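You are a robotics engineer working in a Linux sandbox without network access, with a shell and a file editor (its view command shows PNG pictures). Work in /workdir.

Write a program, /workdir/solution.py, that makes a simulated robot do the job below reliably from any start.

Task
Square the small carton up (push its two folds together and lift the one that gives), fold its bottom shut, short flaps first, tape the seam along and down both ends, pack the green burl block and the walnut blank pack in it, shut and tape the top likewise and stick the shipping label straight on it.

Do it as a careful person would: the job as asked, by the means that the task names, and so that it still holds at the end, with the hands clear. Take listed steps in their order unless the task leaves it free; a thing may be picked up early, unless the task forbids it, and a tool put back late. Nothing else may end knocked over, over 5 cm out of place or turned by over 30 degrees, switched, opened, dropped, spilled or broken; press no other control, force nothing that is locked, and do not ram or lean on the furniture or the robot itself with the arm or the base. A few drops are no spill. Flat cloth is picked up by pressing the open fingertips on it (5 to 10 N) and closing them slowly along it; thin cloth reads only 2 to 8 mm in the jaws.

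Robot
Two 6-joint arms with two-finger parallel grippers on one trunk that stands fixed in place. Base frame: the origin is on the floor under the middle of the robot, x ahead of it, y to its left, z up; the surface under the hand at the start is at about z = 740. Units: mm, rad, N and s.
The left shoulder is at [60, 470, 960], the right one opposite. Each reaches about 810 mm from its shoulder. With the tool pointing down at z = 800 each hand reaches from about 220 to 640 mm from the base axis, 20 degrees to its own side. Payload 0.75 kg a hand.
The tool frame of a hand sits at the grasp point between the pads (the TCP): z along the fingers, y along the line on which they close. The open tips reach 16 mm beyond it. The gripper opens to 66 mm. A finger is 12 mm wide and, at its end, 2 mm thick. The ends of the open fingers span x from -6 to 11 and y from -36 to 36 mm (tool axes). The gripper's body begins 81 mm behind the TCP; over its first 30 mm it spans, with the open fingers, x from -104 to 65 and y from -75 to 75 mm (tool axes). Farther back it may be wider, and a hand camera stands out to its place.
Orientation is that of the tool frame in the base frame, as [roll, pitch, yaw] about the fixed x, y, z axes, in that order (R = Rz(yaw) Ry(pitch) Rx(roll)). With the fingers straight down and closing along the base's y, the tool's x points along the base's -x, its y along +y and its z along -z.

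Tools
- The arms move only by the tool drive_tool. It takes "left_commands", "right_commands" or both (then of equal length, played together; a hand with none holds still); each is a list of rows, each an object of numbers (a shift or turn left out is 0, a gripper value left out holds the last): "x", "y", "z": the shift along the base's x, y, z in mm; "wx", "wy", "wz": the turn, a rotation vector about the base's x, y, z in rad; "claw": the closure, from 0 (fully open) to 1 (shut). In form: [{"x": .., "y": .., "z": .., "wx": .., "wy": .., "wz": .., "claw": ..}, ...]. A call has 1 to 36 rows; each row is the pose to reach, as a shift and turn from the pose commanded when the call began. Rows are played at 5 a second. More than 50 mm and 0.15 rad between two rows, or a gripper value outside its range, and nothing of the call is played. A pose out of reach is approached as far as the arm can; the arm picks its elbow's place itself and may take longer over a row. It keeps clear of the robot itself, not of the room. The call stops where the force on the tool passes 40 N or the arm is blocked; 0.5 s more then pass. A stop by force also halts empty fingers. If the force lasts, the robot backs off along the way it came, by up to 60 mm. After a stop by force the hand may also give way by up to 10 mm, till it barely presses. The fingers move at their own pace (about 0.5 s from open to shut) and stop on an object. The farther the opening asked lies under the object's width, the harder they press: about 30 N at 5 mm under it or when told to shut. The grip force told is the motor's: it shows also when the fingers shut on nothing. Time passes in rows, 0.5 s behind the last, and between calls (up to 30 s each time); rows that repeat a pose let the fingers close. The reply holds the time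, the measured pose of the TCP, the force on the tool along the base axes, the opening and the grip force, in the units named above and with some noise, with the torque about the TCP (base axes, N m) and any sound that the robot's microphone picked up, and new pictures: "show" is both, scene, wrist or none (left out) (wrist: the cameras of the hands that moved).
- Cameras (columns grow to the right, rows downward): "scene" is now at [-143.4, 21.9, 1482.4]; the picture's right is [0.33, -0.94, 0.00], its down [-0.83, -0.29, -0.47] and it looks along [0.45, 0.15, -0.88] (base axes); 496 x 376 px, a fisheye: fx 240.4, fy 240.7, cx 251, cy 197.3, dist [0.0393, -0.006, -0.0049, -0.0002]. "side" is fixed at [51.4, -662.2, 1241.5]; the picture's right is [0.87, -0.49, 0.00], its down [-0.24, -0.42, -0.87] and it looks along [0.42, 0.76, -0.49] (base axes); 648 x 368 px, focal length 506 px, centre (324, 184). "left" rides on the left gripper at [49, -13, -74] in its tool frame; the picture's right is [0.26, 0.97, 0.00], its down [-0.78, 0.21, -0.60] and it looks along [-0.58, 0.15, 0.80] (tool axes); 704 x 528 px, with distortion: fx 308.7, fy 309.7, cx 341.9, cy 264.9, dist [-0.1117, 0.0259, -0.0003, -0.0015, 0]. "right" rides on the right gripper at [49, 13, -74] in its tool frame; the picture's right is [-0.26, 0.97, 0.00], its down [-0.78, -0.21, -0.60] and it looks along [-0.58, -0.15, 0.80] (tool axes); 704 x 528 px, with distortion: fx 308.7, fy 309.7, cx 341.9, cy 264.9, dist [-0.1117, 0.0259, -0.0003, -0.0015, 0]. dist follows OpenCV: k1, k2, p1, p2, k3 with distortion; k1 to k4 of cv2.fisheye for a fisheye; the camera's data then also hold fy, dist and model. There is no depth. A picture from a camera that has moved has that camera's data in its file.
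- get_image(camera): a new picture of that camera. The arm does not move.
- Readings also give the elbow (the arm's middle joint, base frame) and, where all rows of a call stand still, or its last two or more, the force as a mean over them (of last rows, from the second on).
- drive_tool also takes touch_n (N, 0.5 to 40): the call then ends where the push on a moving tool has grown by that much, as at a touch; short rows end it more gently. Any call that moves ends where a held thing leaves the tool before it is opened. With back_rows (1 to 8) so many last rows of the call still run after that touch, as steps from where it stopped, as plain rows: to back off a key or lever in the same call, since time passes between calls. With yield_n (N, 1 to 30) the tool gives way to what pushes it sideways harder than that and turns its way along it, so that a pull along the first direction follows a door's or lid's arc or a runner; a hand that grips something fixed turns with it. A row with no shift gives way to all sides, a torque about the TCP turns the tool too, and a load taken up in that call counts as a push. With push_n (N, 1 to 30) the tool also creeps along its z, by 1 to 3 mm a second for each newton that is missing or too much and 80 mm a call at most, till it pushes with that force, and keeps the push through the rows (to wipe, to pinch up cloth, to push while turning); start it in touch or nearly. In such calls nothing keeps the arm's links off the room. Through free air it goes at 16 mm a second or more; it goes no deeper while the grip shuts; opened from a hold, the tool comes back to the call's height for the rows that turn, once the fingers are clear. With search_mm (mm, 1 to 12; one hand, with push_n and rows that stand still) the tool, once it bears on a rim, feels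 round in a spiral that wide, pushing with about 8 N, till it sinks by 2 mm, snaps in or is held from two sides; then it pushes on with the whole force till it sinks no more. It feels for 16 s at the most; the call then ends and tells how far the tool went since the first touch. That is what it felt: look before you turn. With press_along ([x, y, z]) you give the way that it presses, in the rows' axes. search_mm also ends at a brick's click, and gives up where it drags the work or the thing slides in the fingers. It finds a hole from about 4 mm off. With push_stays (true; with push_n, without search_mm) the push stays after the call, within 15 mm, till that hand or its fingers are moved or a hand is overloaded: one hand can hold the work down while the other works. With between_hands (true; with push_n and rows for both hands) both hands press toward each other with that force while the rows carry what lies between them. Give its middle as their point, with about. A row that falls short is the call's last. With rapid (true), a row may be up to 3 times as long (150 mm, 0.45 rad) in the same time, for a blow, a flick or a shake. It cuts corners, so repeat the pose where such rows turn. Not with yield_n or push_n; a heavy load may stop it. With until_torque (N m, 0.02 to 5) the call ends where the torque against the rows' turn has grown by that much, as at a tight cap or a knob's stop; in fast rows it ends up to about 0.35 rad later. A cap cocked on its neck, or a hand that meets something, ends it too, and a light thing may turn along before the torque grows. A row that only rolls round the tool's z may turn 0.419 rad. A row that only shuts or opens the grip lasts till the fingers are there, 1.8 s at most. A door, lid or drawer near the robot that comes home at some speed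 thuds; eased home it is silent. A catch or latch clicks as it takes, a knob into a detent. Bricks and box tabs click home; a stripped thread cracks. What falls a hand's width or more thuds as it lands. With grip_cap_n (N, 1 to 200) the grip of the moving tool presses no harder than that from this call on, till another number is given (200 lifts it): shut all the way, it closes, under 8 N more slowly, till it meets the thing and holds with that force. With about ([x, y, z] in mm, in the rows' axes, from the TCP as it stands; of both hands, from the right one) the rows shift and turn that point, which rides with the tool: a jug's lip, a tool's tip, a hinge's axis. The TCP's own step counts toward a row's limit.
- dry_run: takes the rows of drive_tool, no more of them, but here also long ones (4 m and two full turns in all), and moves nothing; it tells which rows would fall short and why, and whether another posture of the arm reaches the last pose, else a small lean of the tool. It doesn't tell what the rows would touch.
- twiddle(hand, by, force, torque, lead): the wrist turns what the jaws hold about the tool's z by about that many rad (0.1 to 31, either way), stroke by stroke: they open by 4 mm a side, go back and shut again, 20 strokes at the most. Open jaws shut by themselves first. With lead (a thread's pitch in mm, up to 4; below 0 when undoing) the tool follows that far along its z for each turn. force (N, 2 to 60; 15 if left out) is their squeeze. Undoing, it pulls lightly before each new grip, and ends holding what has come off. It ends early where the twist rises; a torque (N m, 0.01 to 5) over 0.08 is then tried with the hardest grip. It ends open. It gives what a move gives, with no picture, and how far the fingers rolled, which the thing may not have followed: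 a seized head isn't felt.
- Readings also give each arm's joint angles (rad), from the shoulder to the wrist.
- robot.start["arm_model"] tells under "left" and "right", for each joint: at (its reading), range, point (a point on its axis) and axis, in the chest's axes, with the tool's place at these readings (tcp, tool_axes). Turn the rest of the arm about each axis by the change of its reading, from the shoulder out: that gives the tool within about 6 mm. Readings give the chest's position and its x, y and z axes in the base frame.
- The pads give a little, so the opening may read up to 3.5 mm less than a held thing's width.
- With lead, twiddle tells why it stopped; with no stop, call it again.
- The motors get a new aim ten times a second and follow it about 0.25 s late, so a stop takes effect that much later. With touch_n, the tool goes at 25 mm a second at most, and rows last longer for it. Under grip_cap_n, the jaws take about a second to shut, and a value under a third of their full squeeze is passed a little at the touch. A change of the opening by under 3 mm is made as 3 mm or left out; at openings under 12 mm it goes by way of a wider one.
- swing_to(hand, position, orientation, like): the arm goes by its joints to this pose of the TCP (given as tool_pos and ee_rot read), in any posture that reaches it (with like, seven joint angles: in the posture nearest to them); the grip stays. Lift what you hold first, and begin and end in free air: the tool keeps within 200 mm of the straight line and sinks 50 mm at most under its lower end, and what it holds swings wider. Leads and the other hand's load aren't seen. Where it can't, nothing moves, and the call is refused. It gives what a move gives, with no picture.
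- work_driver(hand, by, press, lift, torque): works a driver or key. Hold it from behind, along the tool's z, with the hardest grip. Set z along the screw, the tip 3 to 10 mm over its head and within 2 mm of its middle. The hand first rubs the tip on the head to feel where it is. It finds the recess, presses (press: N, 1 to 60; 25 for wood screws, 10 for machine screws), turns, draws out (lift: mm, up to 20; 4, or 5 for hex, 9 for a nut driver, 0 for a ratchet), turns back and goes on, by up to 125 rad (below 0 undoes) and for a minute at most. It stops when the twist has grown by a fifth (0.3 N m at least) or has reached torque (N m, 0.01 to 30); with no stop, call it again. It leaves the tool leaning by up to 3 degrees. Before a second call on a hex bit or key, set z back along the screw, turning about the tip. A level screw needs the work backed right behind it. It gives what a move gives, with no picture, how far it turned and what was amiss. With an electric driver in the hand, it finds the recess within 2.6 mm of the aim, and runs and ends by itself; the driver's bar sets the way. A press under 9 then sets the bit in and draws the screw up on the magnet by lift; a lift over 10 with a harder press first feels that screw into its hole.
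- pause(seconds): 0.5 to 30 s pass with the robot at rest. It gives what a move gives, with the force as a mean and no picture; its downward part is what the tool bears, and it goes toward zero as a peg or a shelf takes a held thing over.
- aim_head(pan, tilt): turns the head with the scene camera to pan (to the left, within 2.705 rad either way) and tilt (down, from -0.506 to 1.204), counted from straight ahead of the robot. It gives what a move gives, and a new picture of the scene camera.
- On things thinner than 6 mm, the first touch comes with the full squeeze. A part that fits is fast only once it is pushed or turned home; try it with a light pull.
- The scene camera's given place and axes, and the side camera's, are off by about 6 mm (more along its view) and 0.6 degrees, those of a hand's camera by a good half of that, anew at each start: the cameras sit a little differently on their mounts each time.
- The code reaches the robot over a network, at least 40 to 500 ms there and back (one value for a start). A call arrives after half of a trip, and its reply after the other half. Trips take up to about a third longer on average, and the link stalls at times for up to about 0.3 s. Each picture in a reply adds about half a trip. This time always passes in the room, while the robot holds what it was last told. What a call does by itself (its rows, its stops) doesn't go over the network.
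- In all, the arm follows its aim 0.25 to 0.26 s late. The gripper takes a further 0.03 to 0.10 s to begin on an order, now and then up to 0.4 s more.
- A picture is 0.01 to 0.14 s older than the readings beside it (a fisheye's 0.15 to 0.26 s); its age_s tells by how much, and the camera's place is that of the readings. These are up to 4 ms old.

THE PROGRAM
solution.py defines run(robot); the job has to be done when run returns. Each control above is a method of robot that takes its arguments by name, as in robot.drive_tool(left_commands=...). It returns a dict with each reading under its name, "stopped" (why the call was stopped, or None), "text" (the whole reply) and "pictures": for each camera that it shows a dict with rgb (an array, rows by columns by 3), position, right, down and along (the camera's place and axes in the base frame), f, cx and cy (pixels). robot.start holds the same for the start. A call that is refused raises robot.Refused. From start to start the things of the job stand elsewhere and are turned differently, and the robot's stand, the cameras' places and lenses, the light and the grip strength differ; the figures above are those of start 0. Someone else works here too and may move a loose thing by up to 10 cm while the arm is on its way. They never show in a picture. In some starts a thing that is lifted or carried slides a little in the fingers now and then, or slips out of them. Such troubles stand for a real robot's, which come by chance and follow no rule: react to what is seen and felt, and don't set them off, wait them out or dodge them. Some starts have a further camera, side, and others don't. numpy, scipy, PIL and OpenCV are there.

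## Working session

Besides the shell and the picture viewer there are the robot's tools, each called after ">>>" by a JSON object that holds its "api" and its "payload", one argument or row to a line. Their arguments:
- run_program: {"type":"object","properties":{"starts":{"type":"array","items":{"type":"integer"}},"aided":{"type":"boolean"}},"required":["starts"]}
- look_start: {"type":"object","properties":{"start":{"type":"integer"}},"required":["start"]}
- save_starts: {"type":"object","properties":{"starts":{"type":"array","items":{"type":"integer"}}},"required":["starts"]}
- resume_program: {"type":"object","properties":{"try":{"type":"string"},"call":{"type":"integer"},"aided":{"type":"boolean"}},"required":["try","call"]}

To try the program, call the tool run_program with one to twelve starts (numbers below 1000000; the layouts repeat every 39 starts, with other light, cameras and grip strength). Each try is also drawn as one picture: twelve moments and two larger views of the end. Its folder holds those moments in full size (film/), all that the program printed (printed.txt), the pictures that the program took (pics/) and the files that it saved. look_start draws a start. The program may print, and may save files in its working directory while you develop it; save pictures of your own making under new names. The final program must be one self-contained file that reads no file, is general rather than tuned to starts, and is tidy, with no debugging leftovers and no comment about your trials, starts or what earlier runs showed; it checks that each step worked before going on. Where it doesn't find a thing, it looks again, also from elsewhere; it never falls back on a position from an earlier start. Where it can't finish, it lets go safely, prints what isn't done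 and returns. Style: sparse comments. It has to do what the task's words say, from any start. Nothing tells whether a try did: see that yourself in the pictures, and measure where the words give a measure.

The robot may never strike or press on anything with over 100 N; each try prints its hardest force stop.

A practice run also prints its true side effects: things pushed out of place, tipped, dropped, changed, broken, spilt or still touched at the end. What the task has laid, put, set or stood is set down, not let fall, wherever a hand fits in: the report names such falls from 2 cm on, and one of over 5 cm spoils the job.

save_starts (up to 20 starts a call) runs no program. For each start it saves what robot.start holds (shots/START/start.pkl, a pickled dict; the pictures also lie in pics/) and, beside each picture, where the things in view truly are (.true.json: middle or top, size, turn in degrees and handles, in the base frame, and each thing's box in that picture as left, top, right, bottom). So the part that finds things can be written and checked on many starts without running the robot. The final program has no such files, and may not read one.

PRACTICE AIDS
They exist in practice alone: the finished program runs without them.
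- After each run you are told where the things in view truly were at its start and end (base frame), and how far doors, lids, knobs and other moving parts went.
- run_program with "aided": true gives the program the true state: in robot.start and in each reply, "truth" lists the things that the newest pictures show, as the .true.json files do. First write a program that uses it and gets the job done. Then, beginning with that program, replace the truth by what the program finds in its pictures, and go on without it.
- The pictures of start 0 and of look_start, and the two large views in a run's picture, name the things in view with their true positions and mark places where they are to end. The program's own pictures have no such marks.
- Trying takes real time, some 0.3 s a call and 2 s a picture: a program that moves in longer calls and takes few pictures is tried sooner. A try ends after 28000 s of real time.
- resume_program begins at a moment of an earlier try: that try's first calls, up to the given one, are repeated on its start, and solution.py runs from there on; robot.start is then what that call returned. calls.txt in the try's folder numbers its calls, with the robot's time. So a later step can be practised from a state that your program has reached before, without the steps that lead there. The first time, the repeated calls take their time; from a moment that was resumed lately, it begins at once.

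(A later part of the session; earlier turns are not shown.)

View /workdir/v/a.png

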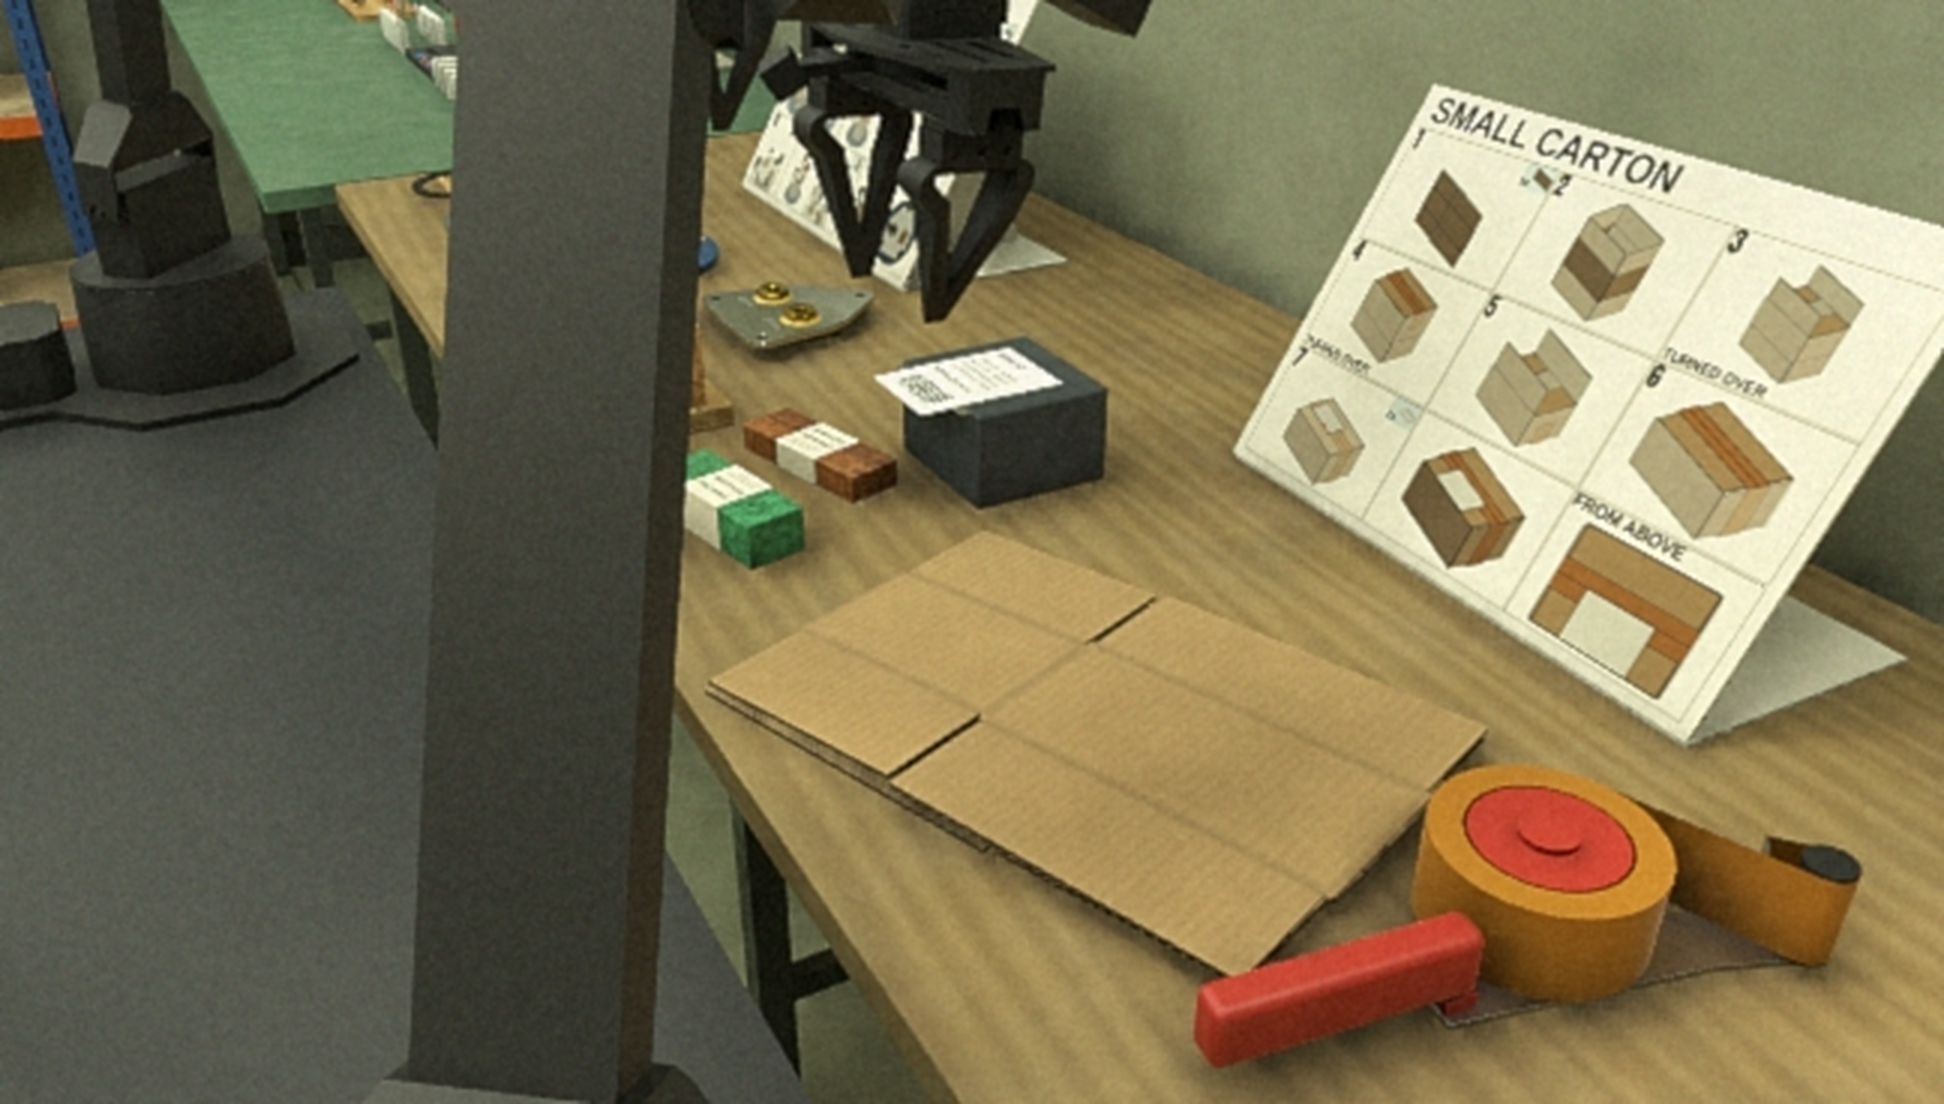

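View /workdir/v/m_side_0.png

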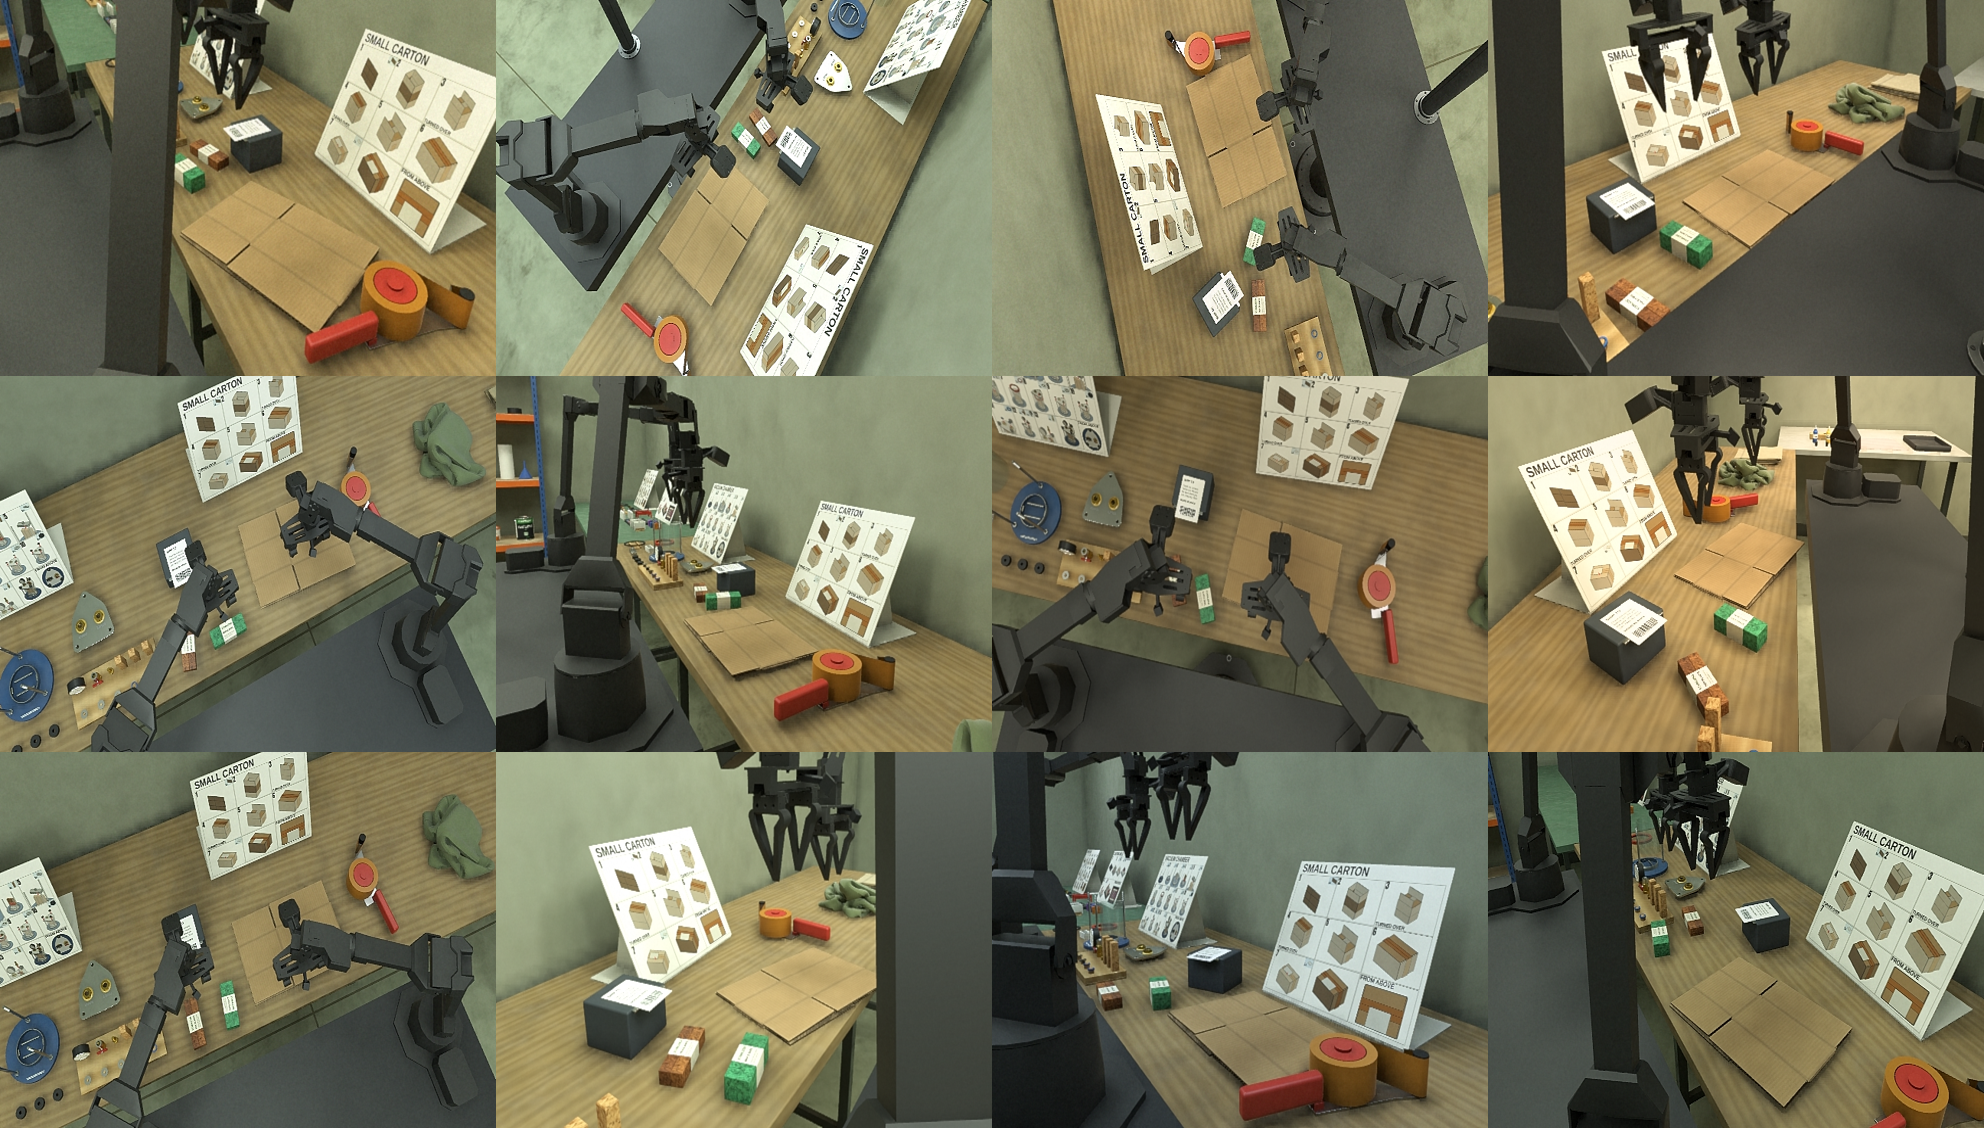

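View /workdir/v/m_scene_0.png

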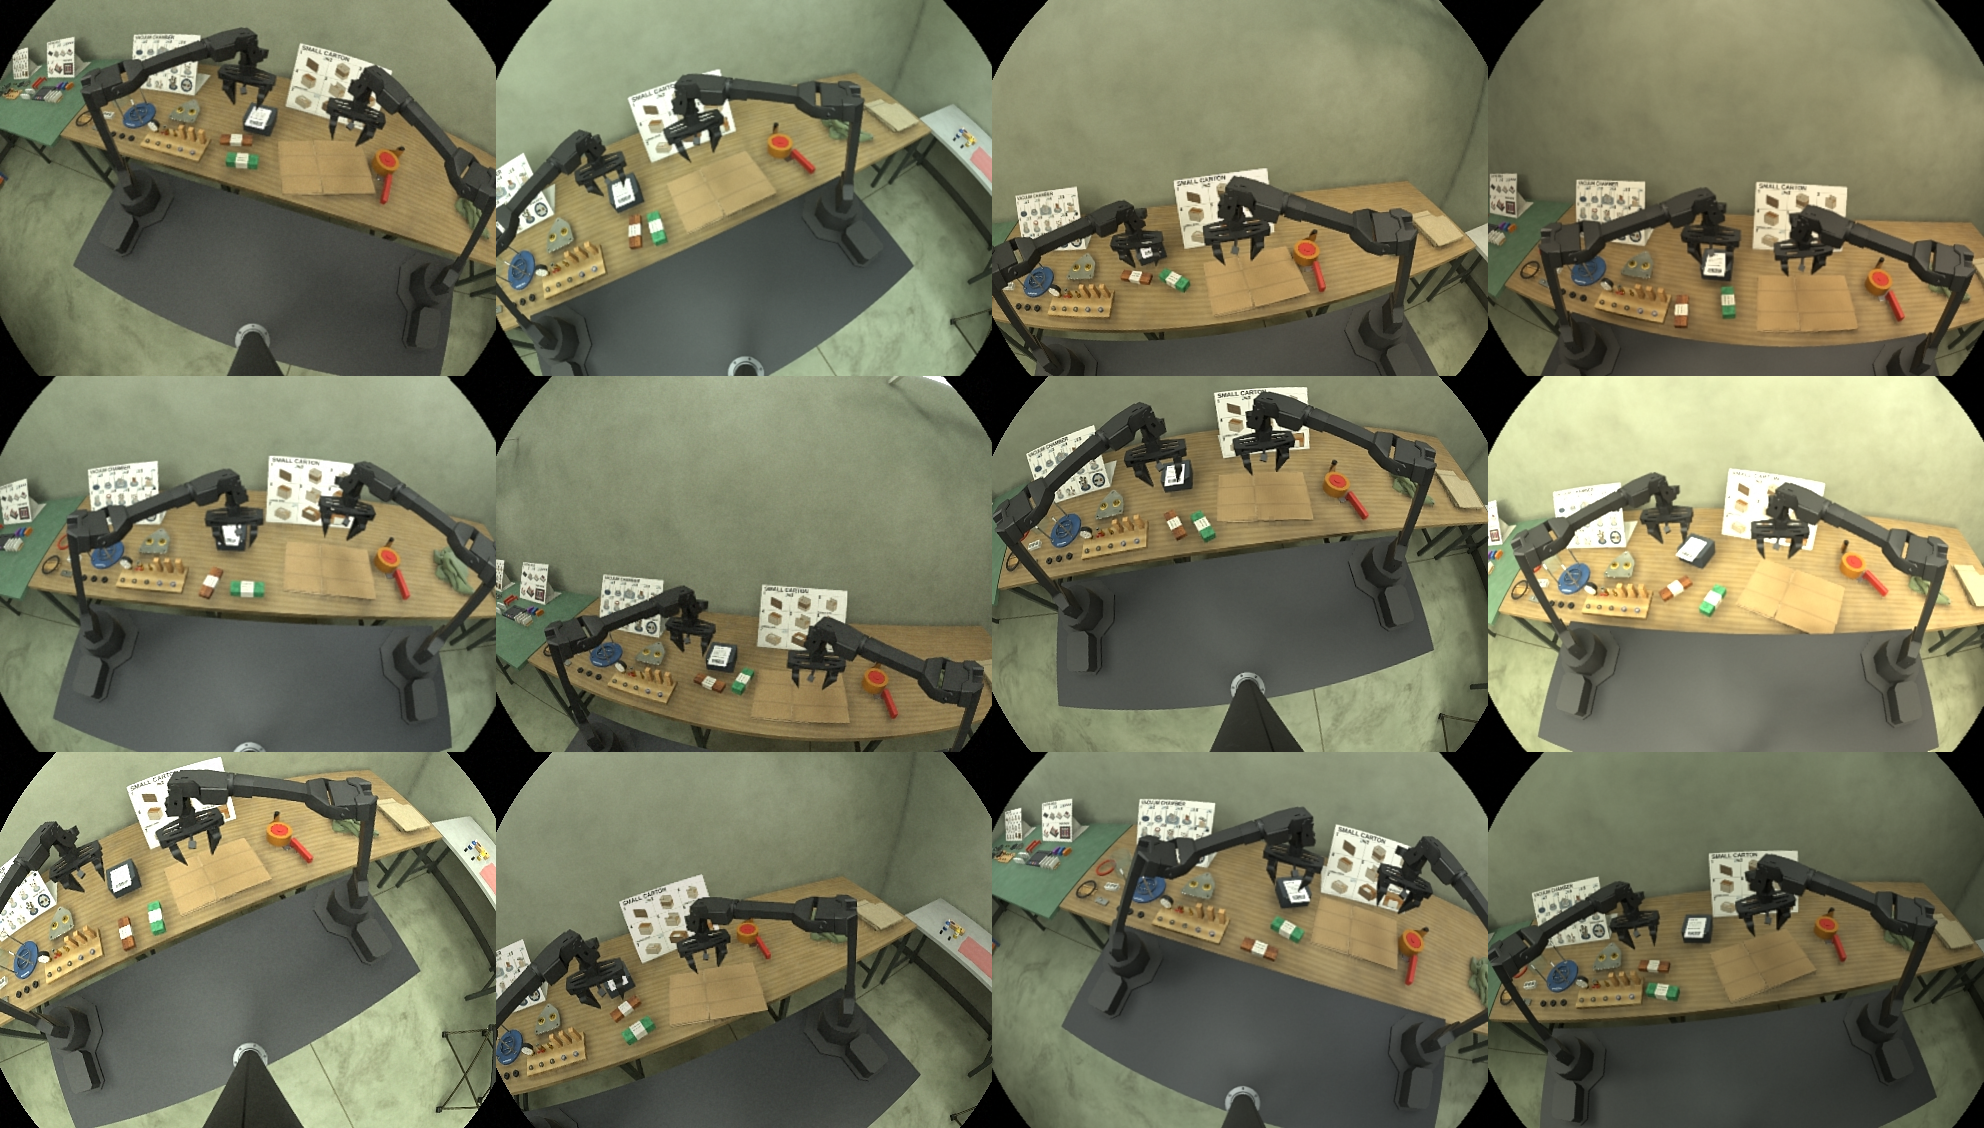

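```bash
cd /workdir; cat > tab.py <<'E'
import json,glob,pickle,collections
names=collections.Counter()
for s in range(39):
    T={}
    for f in glob.glob(f'shots/{s}/pics/*.true.json'):
        for t in json.load(open(f))['things']:
            T[t['name']]=t
    for n in T: names[n]+=1
    def g(n):
        t=T.get(n)
        if not t: return '   -   '
        return '%4d %4d %3d y%4d'%(*t['centre'],t.get('yaw',0))
    d=pickle.load(open(f'shots/{s}/start.pkl','rb'))
    print(s,'|',' | '.join(g(n) for n in ['small carton','green burl block','walnut blank pack','shipping label','label feeder','maple pen blank']), T['small carton']['size'], 'side' in d['pictures'], d['chest position'])
    for n in T:
        if 'tape' in n: print('      ',T[n])
print(names)
E
python3 tab.py
```

```text
0 |  427   -8 742 y -70 |  359  233 757 y 102 |  454  294 751 y -75 |  547  231 815 y -90 |  573  231 777 y -90 |  397  415 785 y -90 [220.0, 101.0, 4.0] True [0.1, -0.0, 960.1]
1 |  395 -135 742 y -90 |  335   65 757 y  -4 |  363  146 751 y -14 |  505  140 815 y -90 |  531  140 777 y -90 |  347  405 785 y -90 [220.0, 101.0, 4.0] True [-0.0, 0.1, 960.0]
2 |  420  -85 742 y -86 |  455  148 757 y  54 |  489  310 751 y-104 |  596  250 815 y -70 |  621  259 777 y -70 |  397  505 785 y -90 [220.0, 101.0, 4.0] True [-0.1, -0.0, 960.1]
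3 |  395 -135 742 y -90 |  372   79 757 y   9 |  317  241 751 y  10 |  505  140 815 y -90 |  531  140 777 y -90 |  347  315 785 y -90 [220.0, 101.0, 4.0] True [0.3, 0.0, 960.1]
4 |  470 -192 742 y -94 |  338   53 757 y -88 |  360  191 751 y 165 |  555  140 815 y -90 |  581  140 777 y -90 |  397  360 785 y -90 [220.0, 101.0, 4.0] True [-0.0, 0.1, 960.1]
5 |  495  -35 742 y -90 |  532  128 757 y -17 |  500  262 751 y  75 |  605  240 815 y -90 |  631  240 777 y -90 |  447  460 785 y -90 [220.0, 101.0, 4.0] True [-0.0, 0.1, 960.1]Traceback (most recent call last):
  File "/workdir/tab.py", line 14, in <module>
    print(s,'|',' | '.join(g(n) for n in ['small carton','green burl block','walnut blank pack','shipping label','label feeder','maple pen blank']), T['small carton']['size'], 'side' in d['pictures'], d['chest position'])
                                                                                                                                                     ~^^^^^^^^^^^^^^^^
KeyError: 'small carton'
```

>>> {"api": "look_start", "payload": {
  "start": 6
}}

```text
time_s: 0.0
left_tool_pos: [325.8, 138.2, 1045.5]
left_ee_rot: [3.126, -0.013, 3.138]
left_contact_force: [-0.1, 0.5, 0.4]
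left_moment: [0.02, -0.02, 0.01]
left_finger_gap: 66.0
left_grasp_force: 0.0
left_joint angles: [0.895, 0.241, 0.0, 1.304, 0.0, 1.62, 0.89]
left_elbow: [141.2, 369.0, 1237.2]
right_tool_pos: [329.6, -124.8, 1027.1]
right_ee_rot: [-3.122, -0.014, -3.136]
right_contact_force: [0.3, 1.0, -0.2]
right_moment: [0.02, -0.04, 0.0]
right_finger_gap: 66.0
right_grasp_force: 0.0
right_joint angles: [0.908, 0.29, 0.0, 1.293, 0.0, 1.583, 0.902]
right_elbow: [148.0, -358.0, 1230.9]
chest position: [0.1, 0.0, 960.1]
chest axes: [[1.0, 0.0, 0.0], [0.0, 1.0, 0.0], [0.0, 0.0, 1.0]]
head pan, tilt: [-0.15, 1.183]
pictures: runs/003_start6/pics/000_scene.png, runs/003_start6/pics/000_right.png, runs/003_start6/pics/000_left.png, runs/003_start6/pics/000_side.png
```

```bash
cd /workdir; sed -i "s/, T\['small carton'\]\['size'\], 'side' in d\['pictures'\], d\['chest position'\])/, 'side' in d['pictures'])/" tab.py; python3 tab.py
```

```text
0 |  427   -8 742 y -70 |  359  233 757 y 102 |  454  294 751 y -75 |  547  231 815 y -90 |  573  231 777 y -90 |  397  415 785 y -90 True
1 |  395 -135 742 y -90 |  335   65 757 y  -4 |  363  146 751 y -14 |  505  140 815 y -90 |  531  140 777 y -90 |  347  405 785 y -90 True
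2 |  420  -85 742 y -86 |  455  148 757 y  54 |  489  310 751 y-104 |  596  250 815 y -70 |  621  259 777 y -70 |  397  505 785 y -90 True
3 |  395 -135 742 y -90 |  372   79 757 y   9 |  317  241 751 y  10 |  505  140 815 y -90 |  531  140 777 y -90 |  347  315 785 y -90 True
4 |  470 -192 742 y -94 |  338   53 757 y -88 |  360  191 751 y 165 |  555  140 815 y -90 |  581  140 777 y -90 |  397  360 785 y -90 True
5 |  495  -35 742 y -90 |  532  128 757 y -17 |  500  262 751 y  75 |  605  240 815 y -90 |  631  240 777 y -90 |  447  460 785 y -90 True
6 |    -    |  353   78 757 y-158 |  385  184 751 y  22 |  589  170 815 y -93 |    -    |  397  360 785 y -90 True
7 |  406 -130 742 y-115 |  342  103 757 y -26 |  395  255 751 y -49 |  547  206 815 y-115 |  570  195 777 y-115 |  347  410 785 y -90 True
8 |  445  -85 742 y -90 |  348  107 757 y 173 |  347  234 751 y  -1 |  555  190 815 y -90 |  581  190 777 y -90 |  397  455 785 y -90 True
9 |  465 -133 742 y-106 |  395  119 757 y -73 |  518  152 751 y -67 |  635  156 815 y -78 |    -    |  447  365 785 y -90 True
10 |  498 -180 742 y -91 |  393   25 757 y-106 |  283  101 751 y -95 |  546   31 815 y -62 |  569   43 777 y -62 |  347  355 785 y -90 True
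11 |  423 -108 742 y -76 |  345  211 757 y-105 |  475  257 751 y-102 |  608   72 815 y-100 |    -    |  397  405 785 y -90 True
12 |  465  -68 742 y-110 |  364  123 757 y-167 |  335  215 751 y   4 |  505  190 815 y -90 |  531  190 777 y -90 |  347  365 785 y -90 True
13 |  438  -68 742 y -87 |  398  131 757 y -40 |  419  268 751 y  25 |  562  233 815 y-112 |    -    |  397  410 785 y -90 True
14 |  455  -50 742 y -66 |  326  163 757 y -74 |  487  288 751 y-105 |  575  227 815 y -88 |  601  228 777 y -88 |  397  460 785 y -90 True
15 |  433  -90 742 y -91 |  418   87 757 y 180 |  356  288 751 y -13 |  511  251 815 y-114 |  535  240 777 y-114 |  397  415 785 y -90 True
16 |  518  -27 742 y -91 |  443  134 757 y -12 |  434  267 751 y-114 |  586  269 815 y -80 |  612  273 777 y -80 |  397  505 785 y -90 True
17 |  397 -158 742 y -63 |  365   34 757 y -16 |  421  212 751 y 162 |  556   78 815 y -92 |    -    |  397  315 785 y -90 True
18 |  420  -44 742 y -97 |  379  191 757 y  52 |  374  304 751 y 178 |  561  253 815 y-127 |  582  238 777 y-127 |  397  460 785 y -90 True
19 |  418 -161 742 y -90 |  367   51 757 y 137 |  401  192 751 y  69 |  561  112 815 y-110 |    -    |  397  315 785 y -90 True
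20 |  322   -3 742 y -88 |  311  202 757 y 121 |  335  360 751 y  14 |  522  292 815 y -86 |  548  294 777 y -86 |  347  510 785 y -90 True
21 |  489  -68 742 y -92 |  350  142 757 y  14 |  345  288 751 y 140 |  514  223 815 y -88 |  540  224 777 y -88 |  397  505 785 y -90 True
22 |  474 -217 742 y-130 |  403   56 757 y -77 |  362  178 751 y-159 |  494   61 815 y -92 |  520   60 777 y -92 |  347  310 785 y -90 True
23 |  369  -76 742 y -73 |  478  152 757 y  83 |  354  194 751 y  53 |  575  149 815 y-106 |    -    |    -    True
24 |  406  -51 742 y -52 |  365  160 757 y 169 |  410  302 751 y -39 |  554  204 815 y-118 |    -    |  397  415 785 y -90 True
25 |  374 -125 742 y -85 |  377   74 757 y-163 |  457  201 751 y -88 |  584  183 815 y-105 |    -    |  397  360 785 y -90 True
26 |  369 -158 742 y -76 |  462   43 757 y-179 |  380  227 751 y 158 |  519  173 815 y-100 |    -    |  347  315 785 y -90 True
27 |  442  -94 742 y-116 |  369  130 757 y-177 |  388  264 751 y -40 |  527  123 815 y -61 |  550  136 777 y -61 |  347  410 785 y -90 True
28 |  445 -135 742 y -90 |  410  249 757 y-176 |  385  165 751 y   4 |  555  140 815 y -90 |    -    |  397  405 785 y -90 True
29 |  403  -51 742 y -85 |  364  122 757 y-173 |  393  247 751 y -29 |  555  140 815 y -96 |    -    |  397  365 785 y -90 True
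30 |  407 -281 742 y -82 |  350  -10 757 y -41 |  517  139 751 y-178 |  548  -20 815 y -88 |    -    |    -    True
31 |  397  -76 742 y -73 |  362  134 757 y   1 |  362  275 751 y  30 |  496  269 815 y -80 |  522  274 777 y -80 |  397  460 785 y -90 True
32 |  417  -20 742 y -84 |  390  190 757 y  -5 |  404  340 751 y  96 |  584  305 815 y-118 |  607  292 777 y-118 |  397  510 785 y -90 True
33 |  447 -105 742 y -76 |  422  104 757 y-149 |  370  255 751 y-141 |  552  172 815 y-102 |    -    |  347  410 785 y -90 True
34 |  415 -138 742 y -77 |  321   84 757 y-152 |  351  203 751 y -30 |  606  128 815 y -85 |  632  130 777 y -85 |  347  410 785 y -90 True
35 |    -    |  396  -19 757 y  98 |  357  135 751 y   6 |  513    1 815 y-117 |    -    |  397  260 785 y -90 True
36 |  482  -85 742 y -98 |  354   90 757 y  72 |  302  256 751 y  79 |  547  172 815 y-103 |  572  166 777 y-103 |  347  455 785 y -90 True
37 |  464 -100 742 y-104 |  370  108 757 y  86 |  427  240 751 y -10 |  564  179 815 y -69 |  588  188 777 y -69 |  397  405 785 y -90 True
38 |  438  -95 742 y -91 |  416   75 757 y 170 |  405  297 751 y   5 |  505  190 815 y -90 |  531  190 777 y -90 |  347  455 785 y -90 True
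Counter({'green burl block': 39, 'small carton inside': 39, 'walnut blank pack': 39, 'shipping label': 39, 'small carton front bottom flap': 39, 'small carton left bottom flap': 39, 'small carton left wall': 38, 'small carton': 37, 'small carton back bottom flap': 37, 'maple pen blank': 37, 'small carton back wall': 35, 'small carton left top flap': 29, 'blue sealing ring': 29, 'small carton front top flap': 25, 'label feeder': 24, 'small carton right bottom flap': 19, 'small carton back top flap': 16, 'small carton right wall': 8, 'push-in hose tail': 2, 'wide steel washer': 2, 'small carton right top flap': 2, 'fittings board': 1, 'carton leaflet': 1})
```

View /workdir/runs/003_start6/pics/000_side.png

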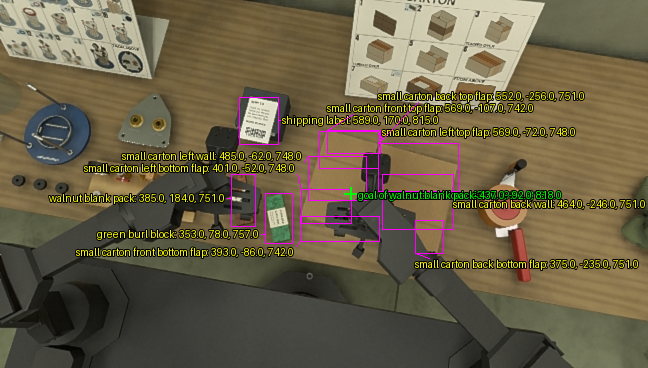

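View /workdir/v/m_right_0.png

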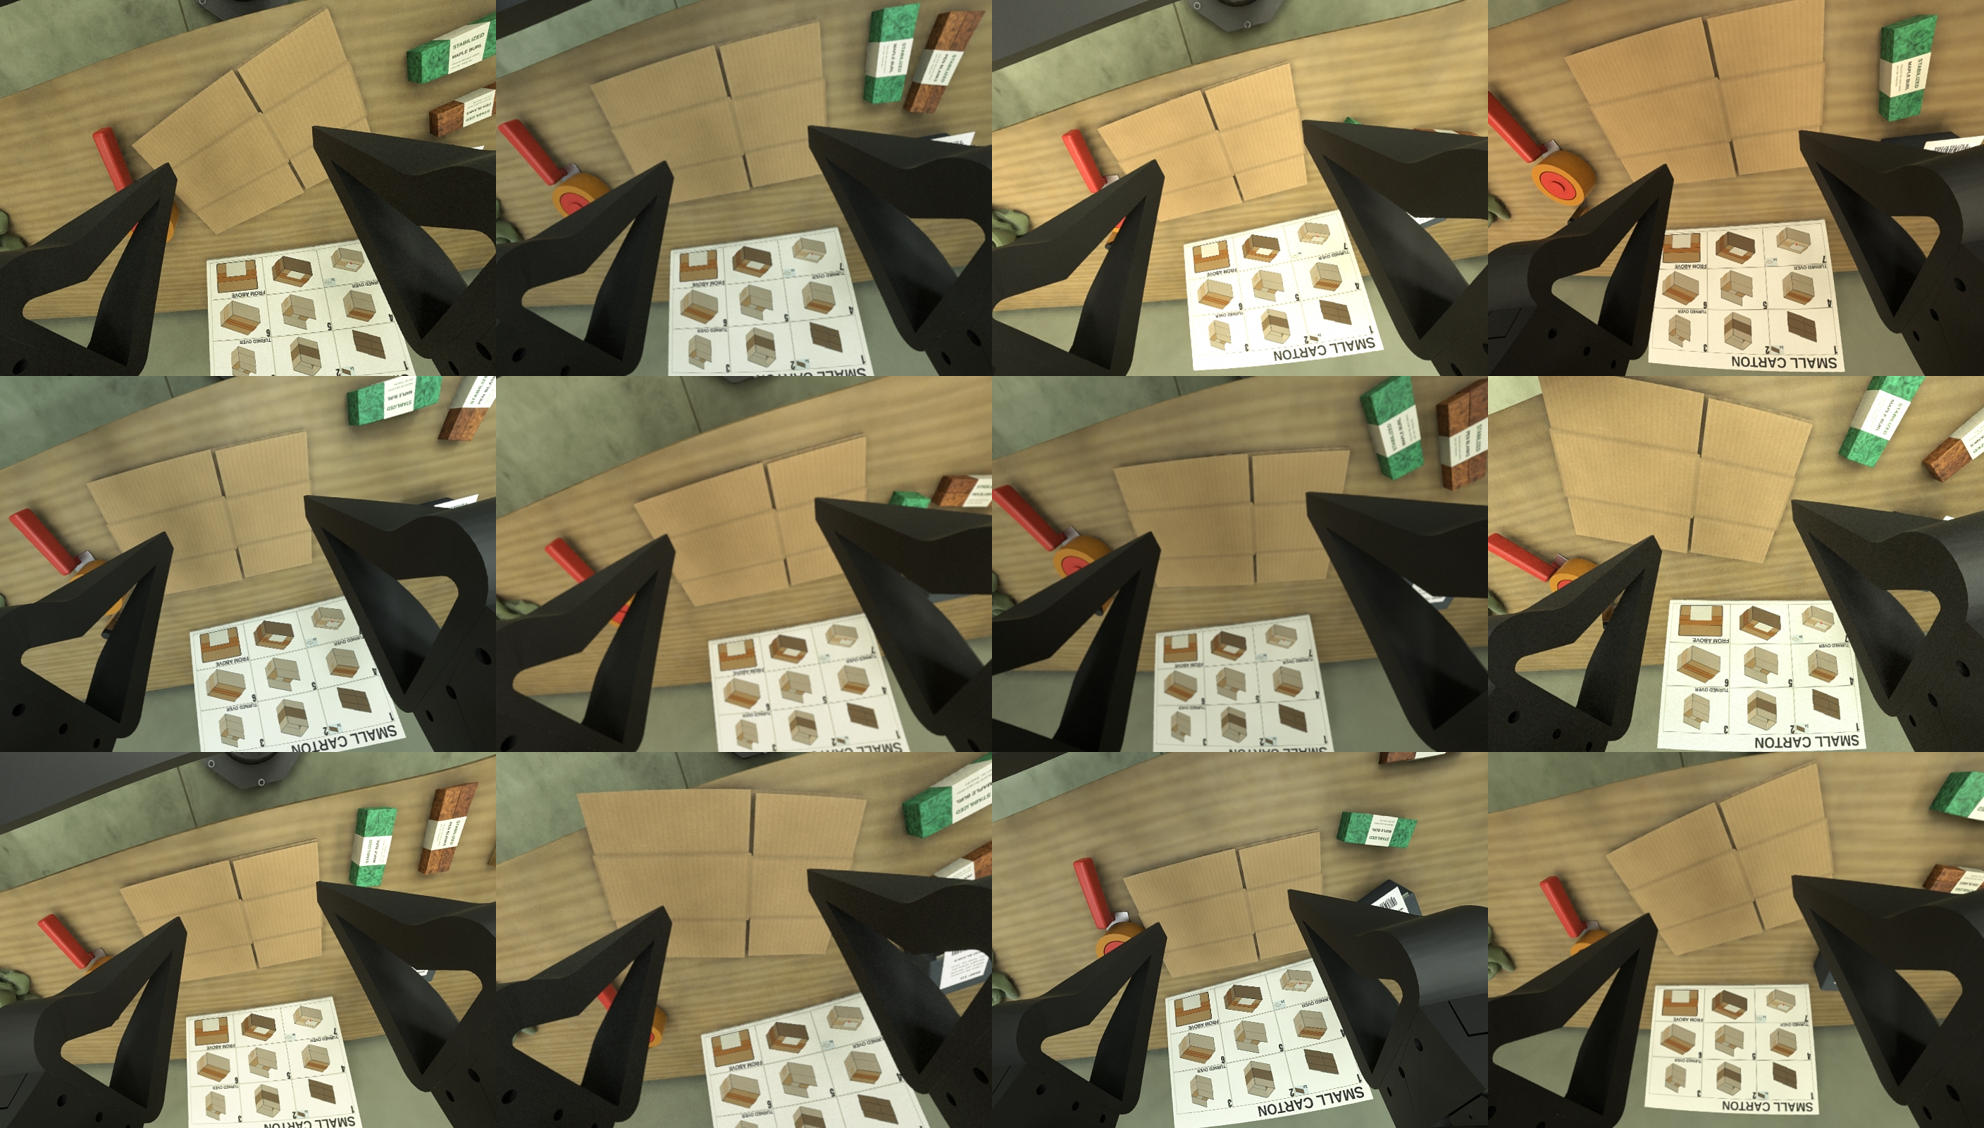

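```bash
cd /workdir; cat > solution.py <<'E'
import numpy as np, json
from scipy.spatial.transform import Rotation as Rot

def run(robot):
    print([a for a in dir(robot) if not a.startswith('_')])
    r = robot.start
    def show(r):
        print(r['text'])
        for t in r.get('truth', []): print('   ', t)
    def swing(hand, p, R):
        try:
            r = robot.swing_to(hand=hand, position=list(map(float,p)), orientation=list(map(float,Rot.from_matrix(R).as_euler('xyz'))))
            print(r['text'])
        except robot.Refused as e:
            print('refused', e)
    D = np.diag([-1., 1, -1])
    def ori(yaw, pitch):
        return Rot.from_euler('z', yaw, degrees=True).as_matrix() @ Rot.from_euler('y', -pitch, degrees=True).as_matrix() @ D
    swing('right', [450, -400, 900], ori(0, 0))
    show(robot.get_image(camera='right'))
    swing('right', [480, -400, 860], ori(0, -20))
    show(robot.get_image(camera='right'))
    swing('right', [540, -430, 860], ori(60, -10))
    show(robot.get_image(camera='right'))
    swing('right', [540, -330, 860], ori(-60, -10))
    show(robot.get_image(camera='right'))
    swing('right', [540, -130, 960], ori(0, 10))
    show(robot.get_image(camera='right'))
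    swing('left', [430, 170, 860], ori(0, 20))
    show(robot.get_image(camera='left'))
    show(robot.aim_head(pan=0, tilt=0.9))
    show(robot.get_image(camera='side'))
    print(robot.dry_run(right_commands=[{'x':400}]))
E
```

```text
(no output)
```

>>> {"api": "run_program", "payload": {
  "starts": [1],
  "aided": true
}}

```text
start 1: the program ran to its end; ended at 13 s after 15 calls; force stops 0; side effects: none; picture: runs/004_start1/film.png
truly, at the start (base frame, mm): small carton middle [395.0, -135.0, 742.0], turned -90.0 degrees; green burl block middle [335.0, 65.0, 757.0], turned -4.0 degrees; small carton inside top [350.0, -135.0, 818.0], turned -90.0 degrees; walnut blank pack middle [363.0, 146.0, 751.0], turned -14.0 degrees; shipping label middle [505.0, 140.0, 815.0], turned -90.0 degrees; label feeder middle [531.0, 140.0, 777.0], turned -90.0 degrees; maple pen blank middle [347.0, 315.0, 785.0], turned -90.0 degrees; small carton left bottom flap middle [310.0, -100.0, 748.0], turned to 0.0 degrees (shut 90.0, open 0.0); small carton front bottom flap middle [306.0, -135.0, 742.0], turned to 0.0 degrees (shut 90.0, open 0.0); maple pen blank middle [347.0, 360.0, 785.0], turned -90.0 degrees; small carton left wall middle [395.0, -100.0, 748.0], turned to 2.0 degrees (shut 90.0, open 0.0); blue sealing ring middle [281.0, 331.0, 767.0], turned -90.0 degrees; small carton back bottom flap middle [306.0, -285.0, 751.0], turned to 0.0 degrees (shut 90.0, open 0.0); small carton back wall middle [395.0, -285.0, 751.0], turned to 178.0 degrees (shut 90.0, open 0.0); small carton left top flap middle [480.0, -100.0, 748.0], turned to 0.0 degrees (shut 90.0, open 0.0); maple pen blank middle [347.0, 405.0, 785.0], turned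 -90.0 degrees
truly, at the end (base frame, mm): small carton middle [395.0, -135.0, 742.0], turned -90.0 degrees; green burl block middle [335.0, 65.0, 757.0], turned -4.0 degrees; small carton inside top [350.0, -135.0, 818.0], turned -90.0 degrees; walnut blank pack middle [363.0, 146.0, 751.0], turned -14.0 degrees; shipping label middle [505.0, 140.0, 815.0], turned -90.0 degrees; label feeder middle [531.0, 140.0, 777.0], turned -90.0 degrees; maple pen blank middle [347.0, 315.0, 785.0], turned -90.0 degrees; small carton left top flap middle [480.0, -100.0, 748.0], turned to 0.0 degrees (shut 90.0, open 0.0); small carton front top flap middle [484.0, -135.0, 742.0], turned to 0.0 degrees (shut 90.0, open 0.0); maple pen blank middle [347.0, 360.0, 785.0], turned -90.0 degrees; small carton left wall middle [395.0, -100.0, 748.0], turned to 2.0 degrees (shut 90.0, open 0.0); small carton back top flap middle [484.0, -285.0, 751.0], turned to 0.0 degrees (shut 90.0, open 0.0); maple pen blank middle [347.0, 405.0, 785.0], turned -90.0 degrees; carton leaflet middle [769.0, -210.0, 873.0], turned -90.0 degrees; small carton back wall middle [395.0, -285.0, 751.0], turned to 178.0 degrees (shut 90.0, open 0.0); small carton left bottom flap middle [310.0, -100.0, 748.0], turned to 0.0 degrees (shut 90.0, open 0.0)
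truly, parts that move: small carton left bottom flap turns from 90 (shut) to 0 (open) degrees: 0 at the start, 0 to 0 on the way, 0 at the end; small carton front bottom flap turns from 90 (shut) to 0 (open) degrees: 0 at the start, 0 to 0 on the way, 0 at the end; small carton left wall turns from 90 (shut) to 0 (open) degrees: 2 at the start, 2 to 2 on the way, 2 at the end; small carton back bottom flap turns from 90 (shut) to 0 (open) degrees: 0 at the start, 0 to 0 on the way, 0 at the end; small carton back wall turns from 90 (shut) to 0 (open) degrees: 178 at the start, 178 to 178 on the way, 178 at the end; small carton left top flap turns from 90 (shut) to 0 (open) degrees: 0 at the start, 0 to 0 on the way, 0 at the end; small carton back top flap turns from 90 (shut) to 0 (open) degrees: 0 at the start, 0 to 0 on the way, 0 at the end; small carton front top flap turns from 90 (shut) to 0 (open) degrees: 0 at the start, 0 to 0 on the way, 0 at the end
e': [120.0, 45.0, 34.0], 'yaw': -4.0, 'tilt': 0, 'foot_top_z': [740.0, 774.0]}, {'name': 'small carton inside', 'top': [350.0, -135.0, 818.0], 'size': [208.0, 138.0], 'yaw': -90.0}, {'name': 'walnut blank pack', 'centre': [363.0, 146.0, 751.0], 'size': [130.0, 44.0, 22.0], 'yaw': -14.0, 'tilt': 0, 'foot_top_z': [740.0, 762.0]}, {'name': 'shipping label', 'centre': [505.0, 140.0, 815.0], 'size': [76.0, 114.0, 0.0], 'yaw': -90.0, 'tilt': 0, 'foot_top_z': [814.0, 816.0]}, {'name': 'label feeder', 'centre': [531.0, 140.0, 777.0], 'size': [120.0, 118.0, 75.0], 'yaw': -90.0, 'tilt': 0, 'foot_top_z': [740.0, 815.0]}, {'name': 'maple pen blank', 'centre': [347.0, 315.0, 785.0], 'size': [20.0, 20.0, 80.0], 'yaw': -90.0, 'tilt': 0, 'foot_top_z': [745.0, 825.0]}, {'name': 'small carton left top flap', 'centre': [480.0, -100.0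, 748.0], 'handles': [[510.0, -100.0, 748.0]], 'moves': 'turns', 'axis': [0.0, 1.0, -0.03], 'pivot': [442.0, -100.0, 748.0], 'now': 0.0, 'shut_open': [90.0, 0.0]}, {'name': 'small carton front top flap', 'centre': [484.0, -135.0, 742.0], 'handles': [[514.0, -135.0, 742.0]], 'moves': 'turns', 'axis': [0.0, -1.0, 0.0], 'pivot': [446.0, -135.0, 742.0], 'now': 0.0, 'shut_open': [90.0, 0.0]}, {'name': 'maple pen blank', 'centre': [347.0, 360.0, 785.0], 'size': [20.0, 20.0, 80.0], 'yaw': -90.0, 'tilt': 0, 'foot_top_z': [745.0, 825.0]}, {'name': 'small carton left wall', 'centre': [395.0, -100.0, 748.0], 'moves': 'turns', 'axis': [-1.0, 0.0, 0.0], 'pivot': [395.0, -175.0, 749.0], 'now': 2.0, 'shut_open': [90.0, 0.0]}, {'name': 'small carton back top flap', 'centre': [484.0, -285.0, 751.0], 'handles': [[514.0, -285.0, 751.0]], 'moves': 'turns', 'axis': [0.0, 1.0, 0.0], 'pivot': [446.0, -285.0, 751.0], 'now': 0.0, 'shut_open': [90.0, 0.0]}, {'name': 'maple pen blank', 'centre': [347.0, 405.0, 785.0], 'size': [20.0, 20.0, 80.0], 'yaw': -90.0, 'tilt': 0, 'foot_top_z': [745.0, 825.0]}, {'name': 'carton leaflet', 'centre': [769.0, -210.0, 873.0], 'size': [420.0, 193.0, 265.0], 'yaw': -90.0, 'tilt': 0, 'foot_top_z': [740.0, 1005.0]}, {'name': 'small carton back wall', 'centre': [395.0, -285.0, 751.0], 'moves': 'turns', 'axis': [-1.0, 0.0, 0.0], 'pivot': [395.0, -395.0, 749.0], 'now': 178.0, 'shut_open': [90.0, 0.0]}, {'name': 'small carton left bottom flap', 'centre': [310.0, -100.0, 748.0], 'handles': [[280.0, -124.0, 749.0]], 'moves': 'turns', 'axis': [0.0, -1.0, 0.03], 'pivot': [348.0, -100.0, 748.0], 'now': 0.0, 'shut_open': [90.0, 0.0]}], 'pictures': {}}
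```

```bash
cd /workdir; ls -R runs/004_start1; cat runs/004_start1/calls.txt | cut -c1-200; cut -c1-400 runs/004_start1/printed.txt | grep -v "^    {" | head -60; grep -i -E "tape|gun|dispens" runs/004_start1/printed.txt | cut -c1-600 | head; tail -1 runs/004_start1/printed.txt | cut -c1-700
```

```text
runs/004_start1:
calls.txt
film
film.png
pics
printed.txt
solution.py

runs/004_start1/film:
00_0s.png
01_0s.png
02_5s.png
03_5s.png
04_5s.png
05_11s.png
06_11s.png
07_13s.png
08_13s.png
09_13s.png
10_13s.png
11_13s.png

runs/004_start1/pics:
000_left.json
000_left.png
000_right.json
000_right.png
000_scene.json
000_scene.png
000_side.json
000_side.png
002_right.json
002_right.png
004_right.json
004_right.png
006_right.json
006_right.png
009_right.json
009_right.png
011_right.json
011_right.png
014_left.json
014_left.png
015_scene.json
015_scene.png
016_side.json
016_side.png
1 1.6 s swing_to
2 1.8 s get_image
3 3.1 s swing_to
4 3.3 s get_image
5 4.9 s swing_to
6 5.1 s get_image
7 7.5 s swing_to
8 7.6 s get_image
9 9.3 s swing_to
10 9.4 s get_image
11 11.1 s swing_to
12 11.3 s get_image
13 12.8 s aim_head
14 13.0 s get_image
15 13.2 s dry_run
['Refused', 'start']
time_s: 1.6
left_tool_pos: [394.3, 137.0, 971.6]
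left_ee_rot: [3.128, -0.016, 3.138]
left_contact_force: [0.3, -0.8, 0.2]
left_moment: [0.0, 0.03, 0.01]
left_finger_gap: 66.0
left_grasp_force: 0.1
left_joint angles: [0.784, 0.426, 0.0, 1.269, 0.002, 1.468, 0.778]
left_elbow: [185.9, 344.1, 1208.1]
right_tool_pos: [449.3, -398.8, 897.8]
right_ee_rot: [-3.14, -0.007, 3.141]
right_contact_force: [0.4, 0.9, 1.2]
right_moment: [0.02, 0.04, -0.05]
right_finger_gap: 66.0
right_grasp_force: 0.0
right_joint angles: [0.182, 0.248, 0.0, 1.805, 0.0, 1.096, 0.18]
right_elbow: [188.8, -446.2, 1236.0]
chest position: [-0.0, 0.1, 960.0]
chest axes: [[1.0, 0.0, 0.0], [0.0, 1.0, 0.0], [0.0, 0.0, 1.0]]
head pan, tilt: [-0.497, 0.976]
taken
time_s: 3.1
left_tool_pos: [394.3, 137.0, 971.6]
left_ee_rot: [3.128, -0.016, 3.138]
left_contact_force: [0.6, 0.4, 0.5]
left_moment: [0.04, 0.0, -0.05]
left_finger_gap: 66.0
left_grasp_force: 0.0
left_joint angles: [0.784, 0.426, 0.0, 1.269, 0.002, 1.468, 0.778]
left_elbow: [185.9, 344.1, 1208.1]
right_tool_pos: [474.0, -398.5, 853.0]
right_ee_rot: [-3.133, -0.37, 3.136]
right_contact_force: [-3.2, -0.3, 0.3]
right_moment: [-0.02, -0.06, -0.05]
right_finger_gap: 66.0
right_grasp_force: 0.1
right_joint angles: [0.148, 0.616, 0.0, 1.408, 0.047, 1.485, 0.138]
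right_elbow: [278.9, -437.1, 1170.9]
chest position: [-0.0, 0.1, 960.0]
chest axes: [[1.0, 0.0, 0.0], [0.0, 1.0, 0.0], [0.0, 0.0, 1.0]]
head pan, tilt: [-0.497, 0.976]
taken
time_s: 4.9
left_tool_pos: [394.3, 137.0, 971.6]
left_ee_rot: [3.128, -0.016, 3.138]
left_contact_force: [0.9, -1.0, -0.5]
left_moment: [0.05, 0.04, -0.03]
left_finger_gap: 66.0
left_grasp_force: 0.0
left_joint angles: [0.784, 0.426, 0.0, 1.269, 0.002, 1.468, 0.778]
left_elbow: [185.9, 344.1, 1208.1]
right_tool_pos: [533.7, -427.0, 851.7]
right_ee_rot: [3.121, -0.188, -2.093]
right_contact_force: [-3.7, -0.4, 0.3]
right_moment: [0.05, -0.08, -0.04]
right_finger_gap: 66.0
right_grasp_force: 0.0
right_joint angles: [0.147, 0.635, 0.0, 1.342, -0.14, 1.302, -0.855]
right_elbow: [283.1, -436.9, 1166.0]
    {'name': 'red tape gun', 'centre': [429.0, -543.0, 769.0], 'size': [307.0, 125.0, 58.0], 'yaw': 5.0, 'tilt': 0, 'foot_top_z': [740.0, 798.0], 'handles': [[337.0, -568.0, 769.0]]}
    {'name': 'red tape gun', 'centre': [429.0, -543.0, 769.0], 'size': [307.0, 125.0, 58.0], 'yaw': 5.0, 'tilt': 0, 'foot_top_z': [740.0, 798.0], 'handles': [[337.0, -568.0, 769.0]]}
    {'name': 'red tape gun', 'centre': [429.0, -543.0, 769.0], 'size': [307.0, 125.0, 58.0], 'yaw': 5.0, 'tilt': 0, 'foot_top_z': [740.0, 798.0], 'handles': [[337.0, -568.0, 769.0]]}
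    {'name': 'red tape gun', 'centre': [429.0, -543.0, 769.0], 'size': [307.0, 125.0, 58.0], 'yaw': 5.0, 'tilt': 0, 'foot_top_z': [740.0, 798.0], 'handles': [[337.0, -568.0, 769.0]]}
{'stopped': None, 'text': 'right hand would fall short: row 1 (row 1: the arm is stretched; short by 384.0 mm and 0.0 rad; no clear posture reaches the last pose from here)', 'right hand would fall short': 'row 1 (row 1: the arm is stretched; short by 384.0 mm and 0.0 rad; no clear posture reaches the last pose from here)', 'truth': [{'name': 'small carton', 'centre': [395.0, -135.0, 742.0], 'size': [220.0, 101.0, 4.0], 'yaw': -90.0, 'tilt': 0, 'foot_top_z': [740.0, 743.0]}, {'name': 'green burl block', 'centre': [335.0, 65.0, 757.0], 'size': [120.0, 45.0, 34.0], 'yaw': -4.0, 'tilt': 0, 'foot_top_z': [740.0, 774.0]}, {'name': 'small carton inside', 'top': [350.0, -135.0, 818.0], 'size': [208
```

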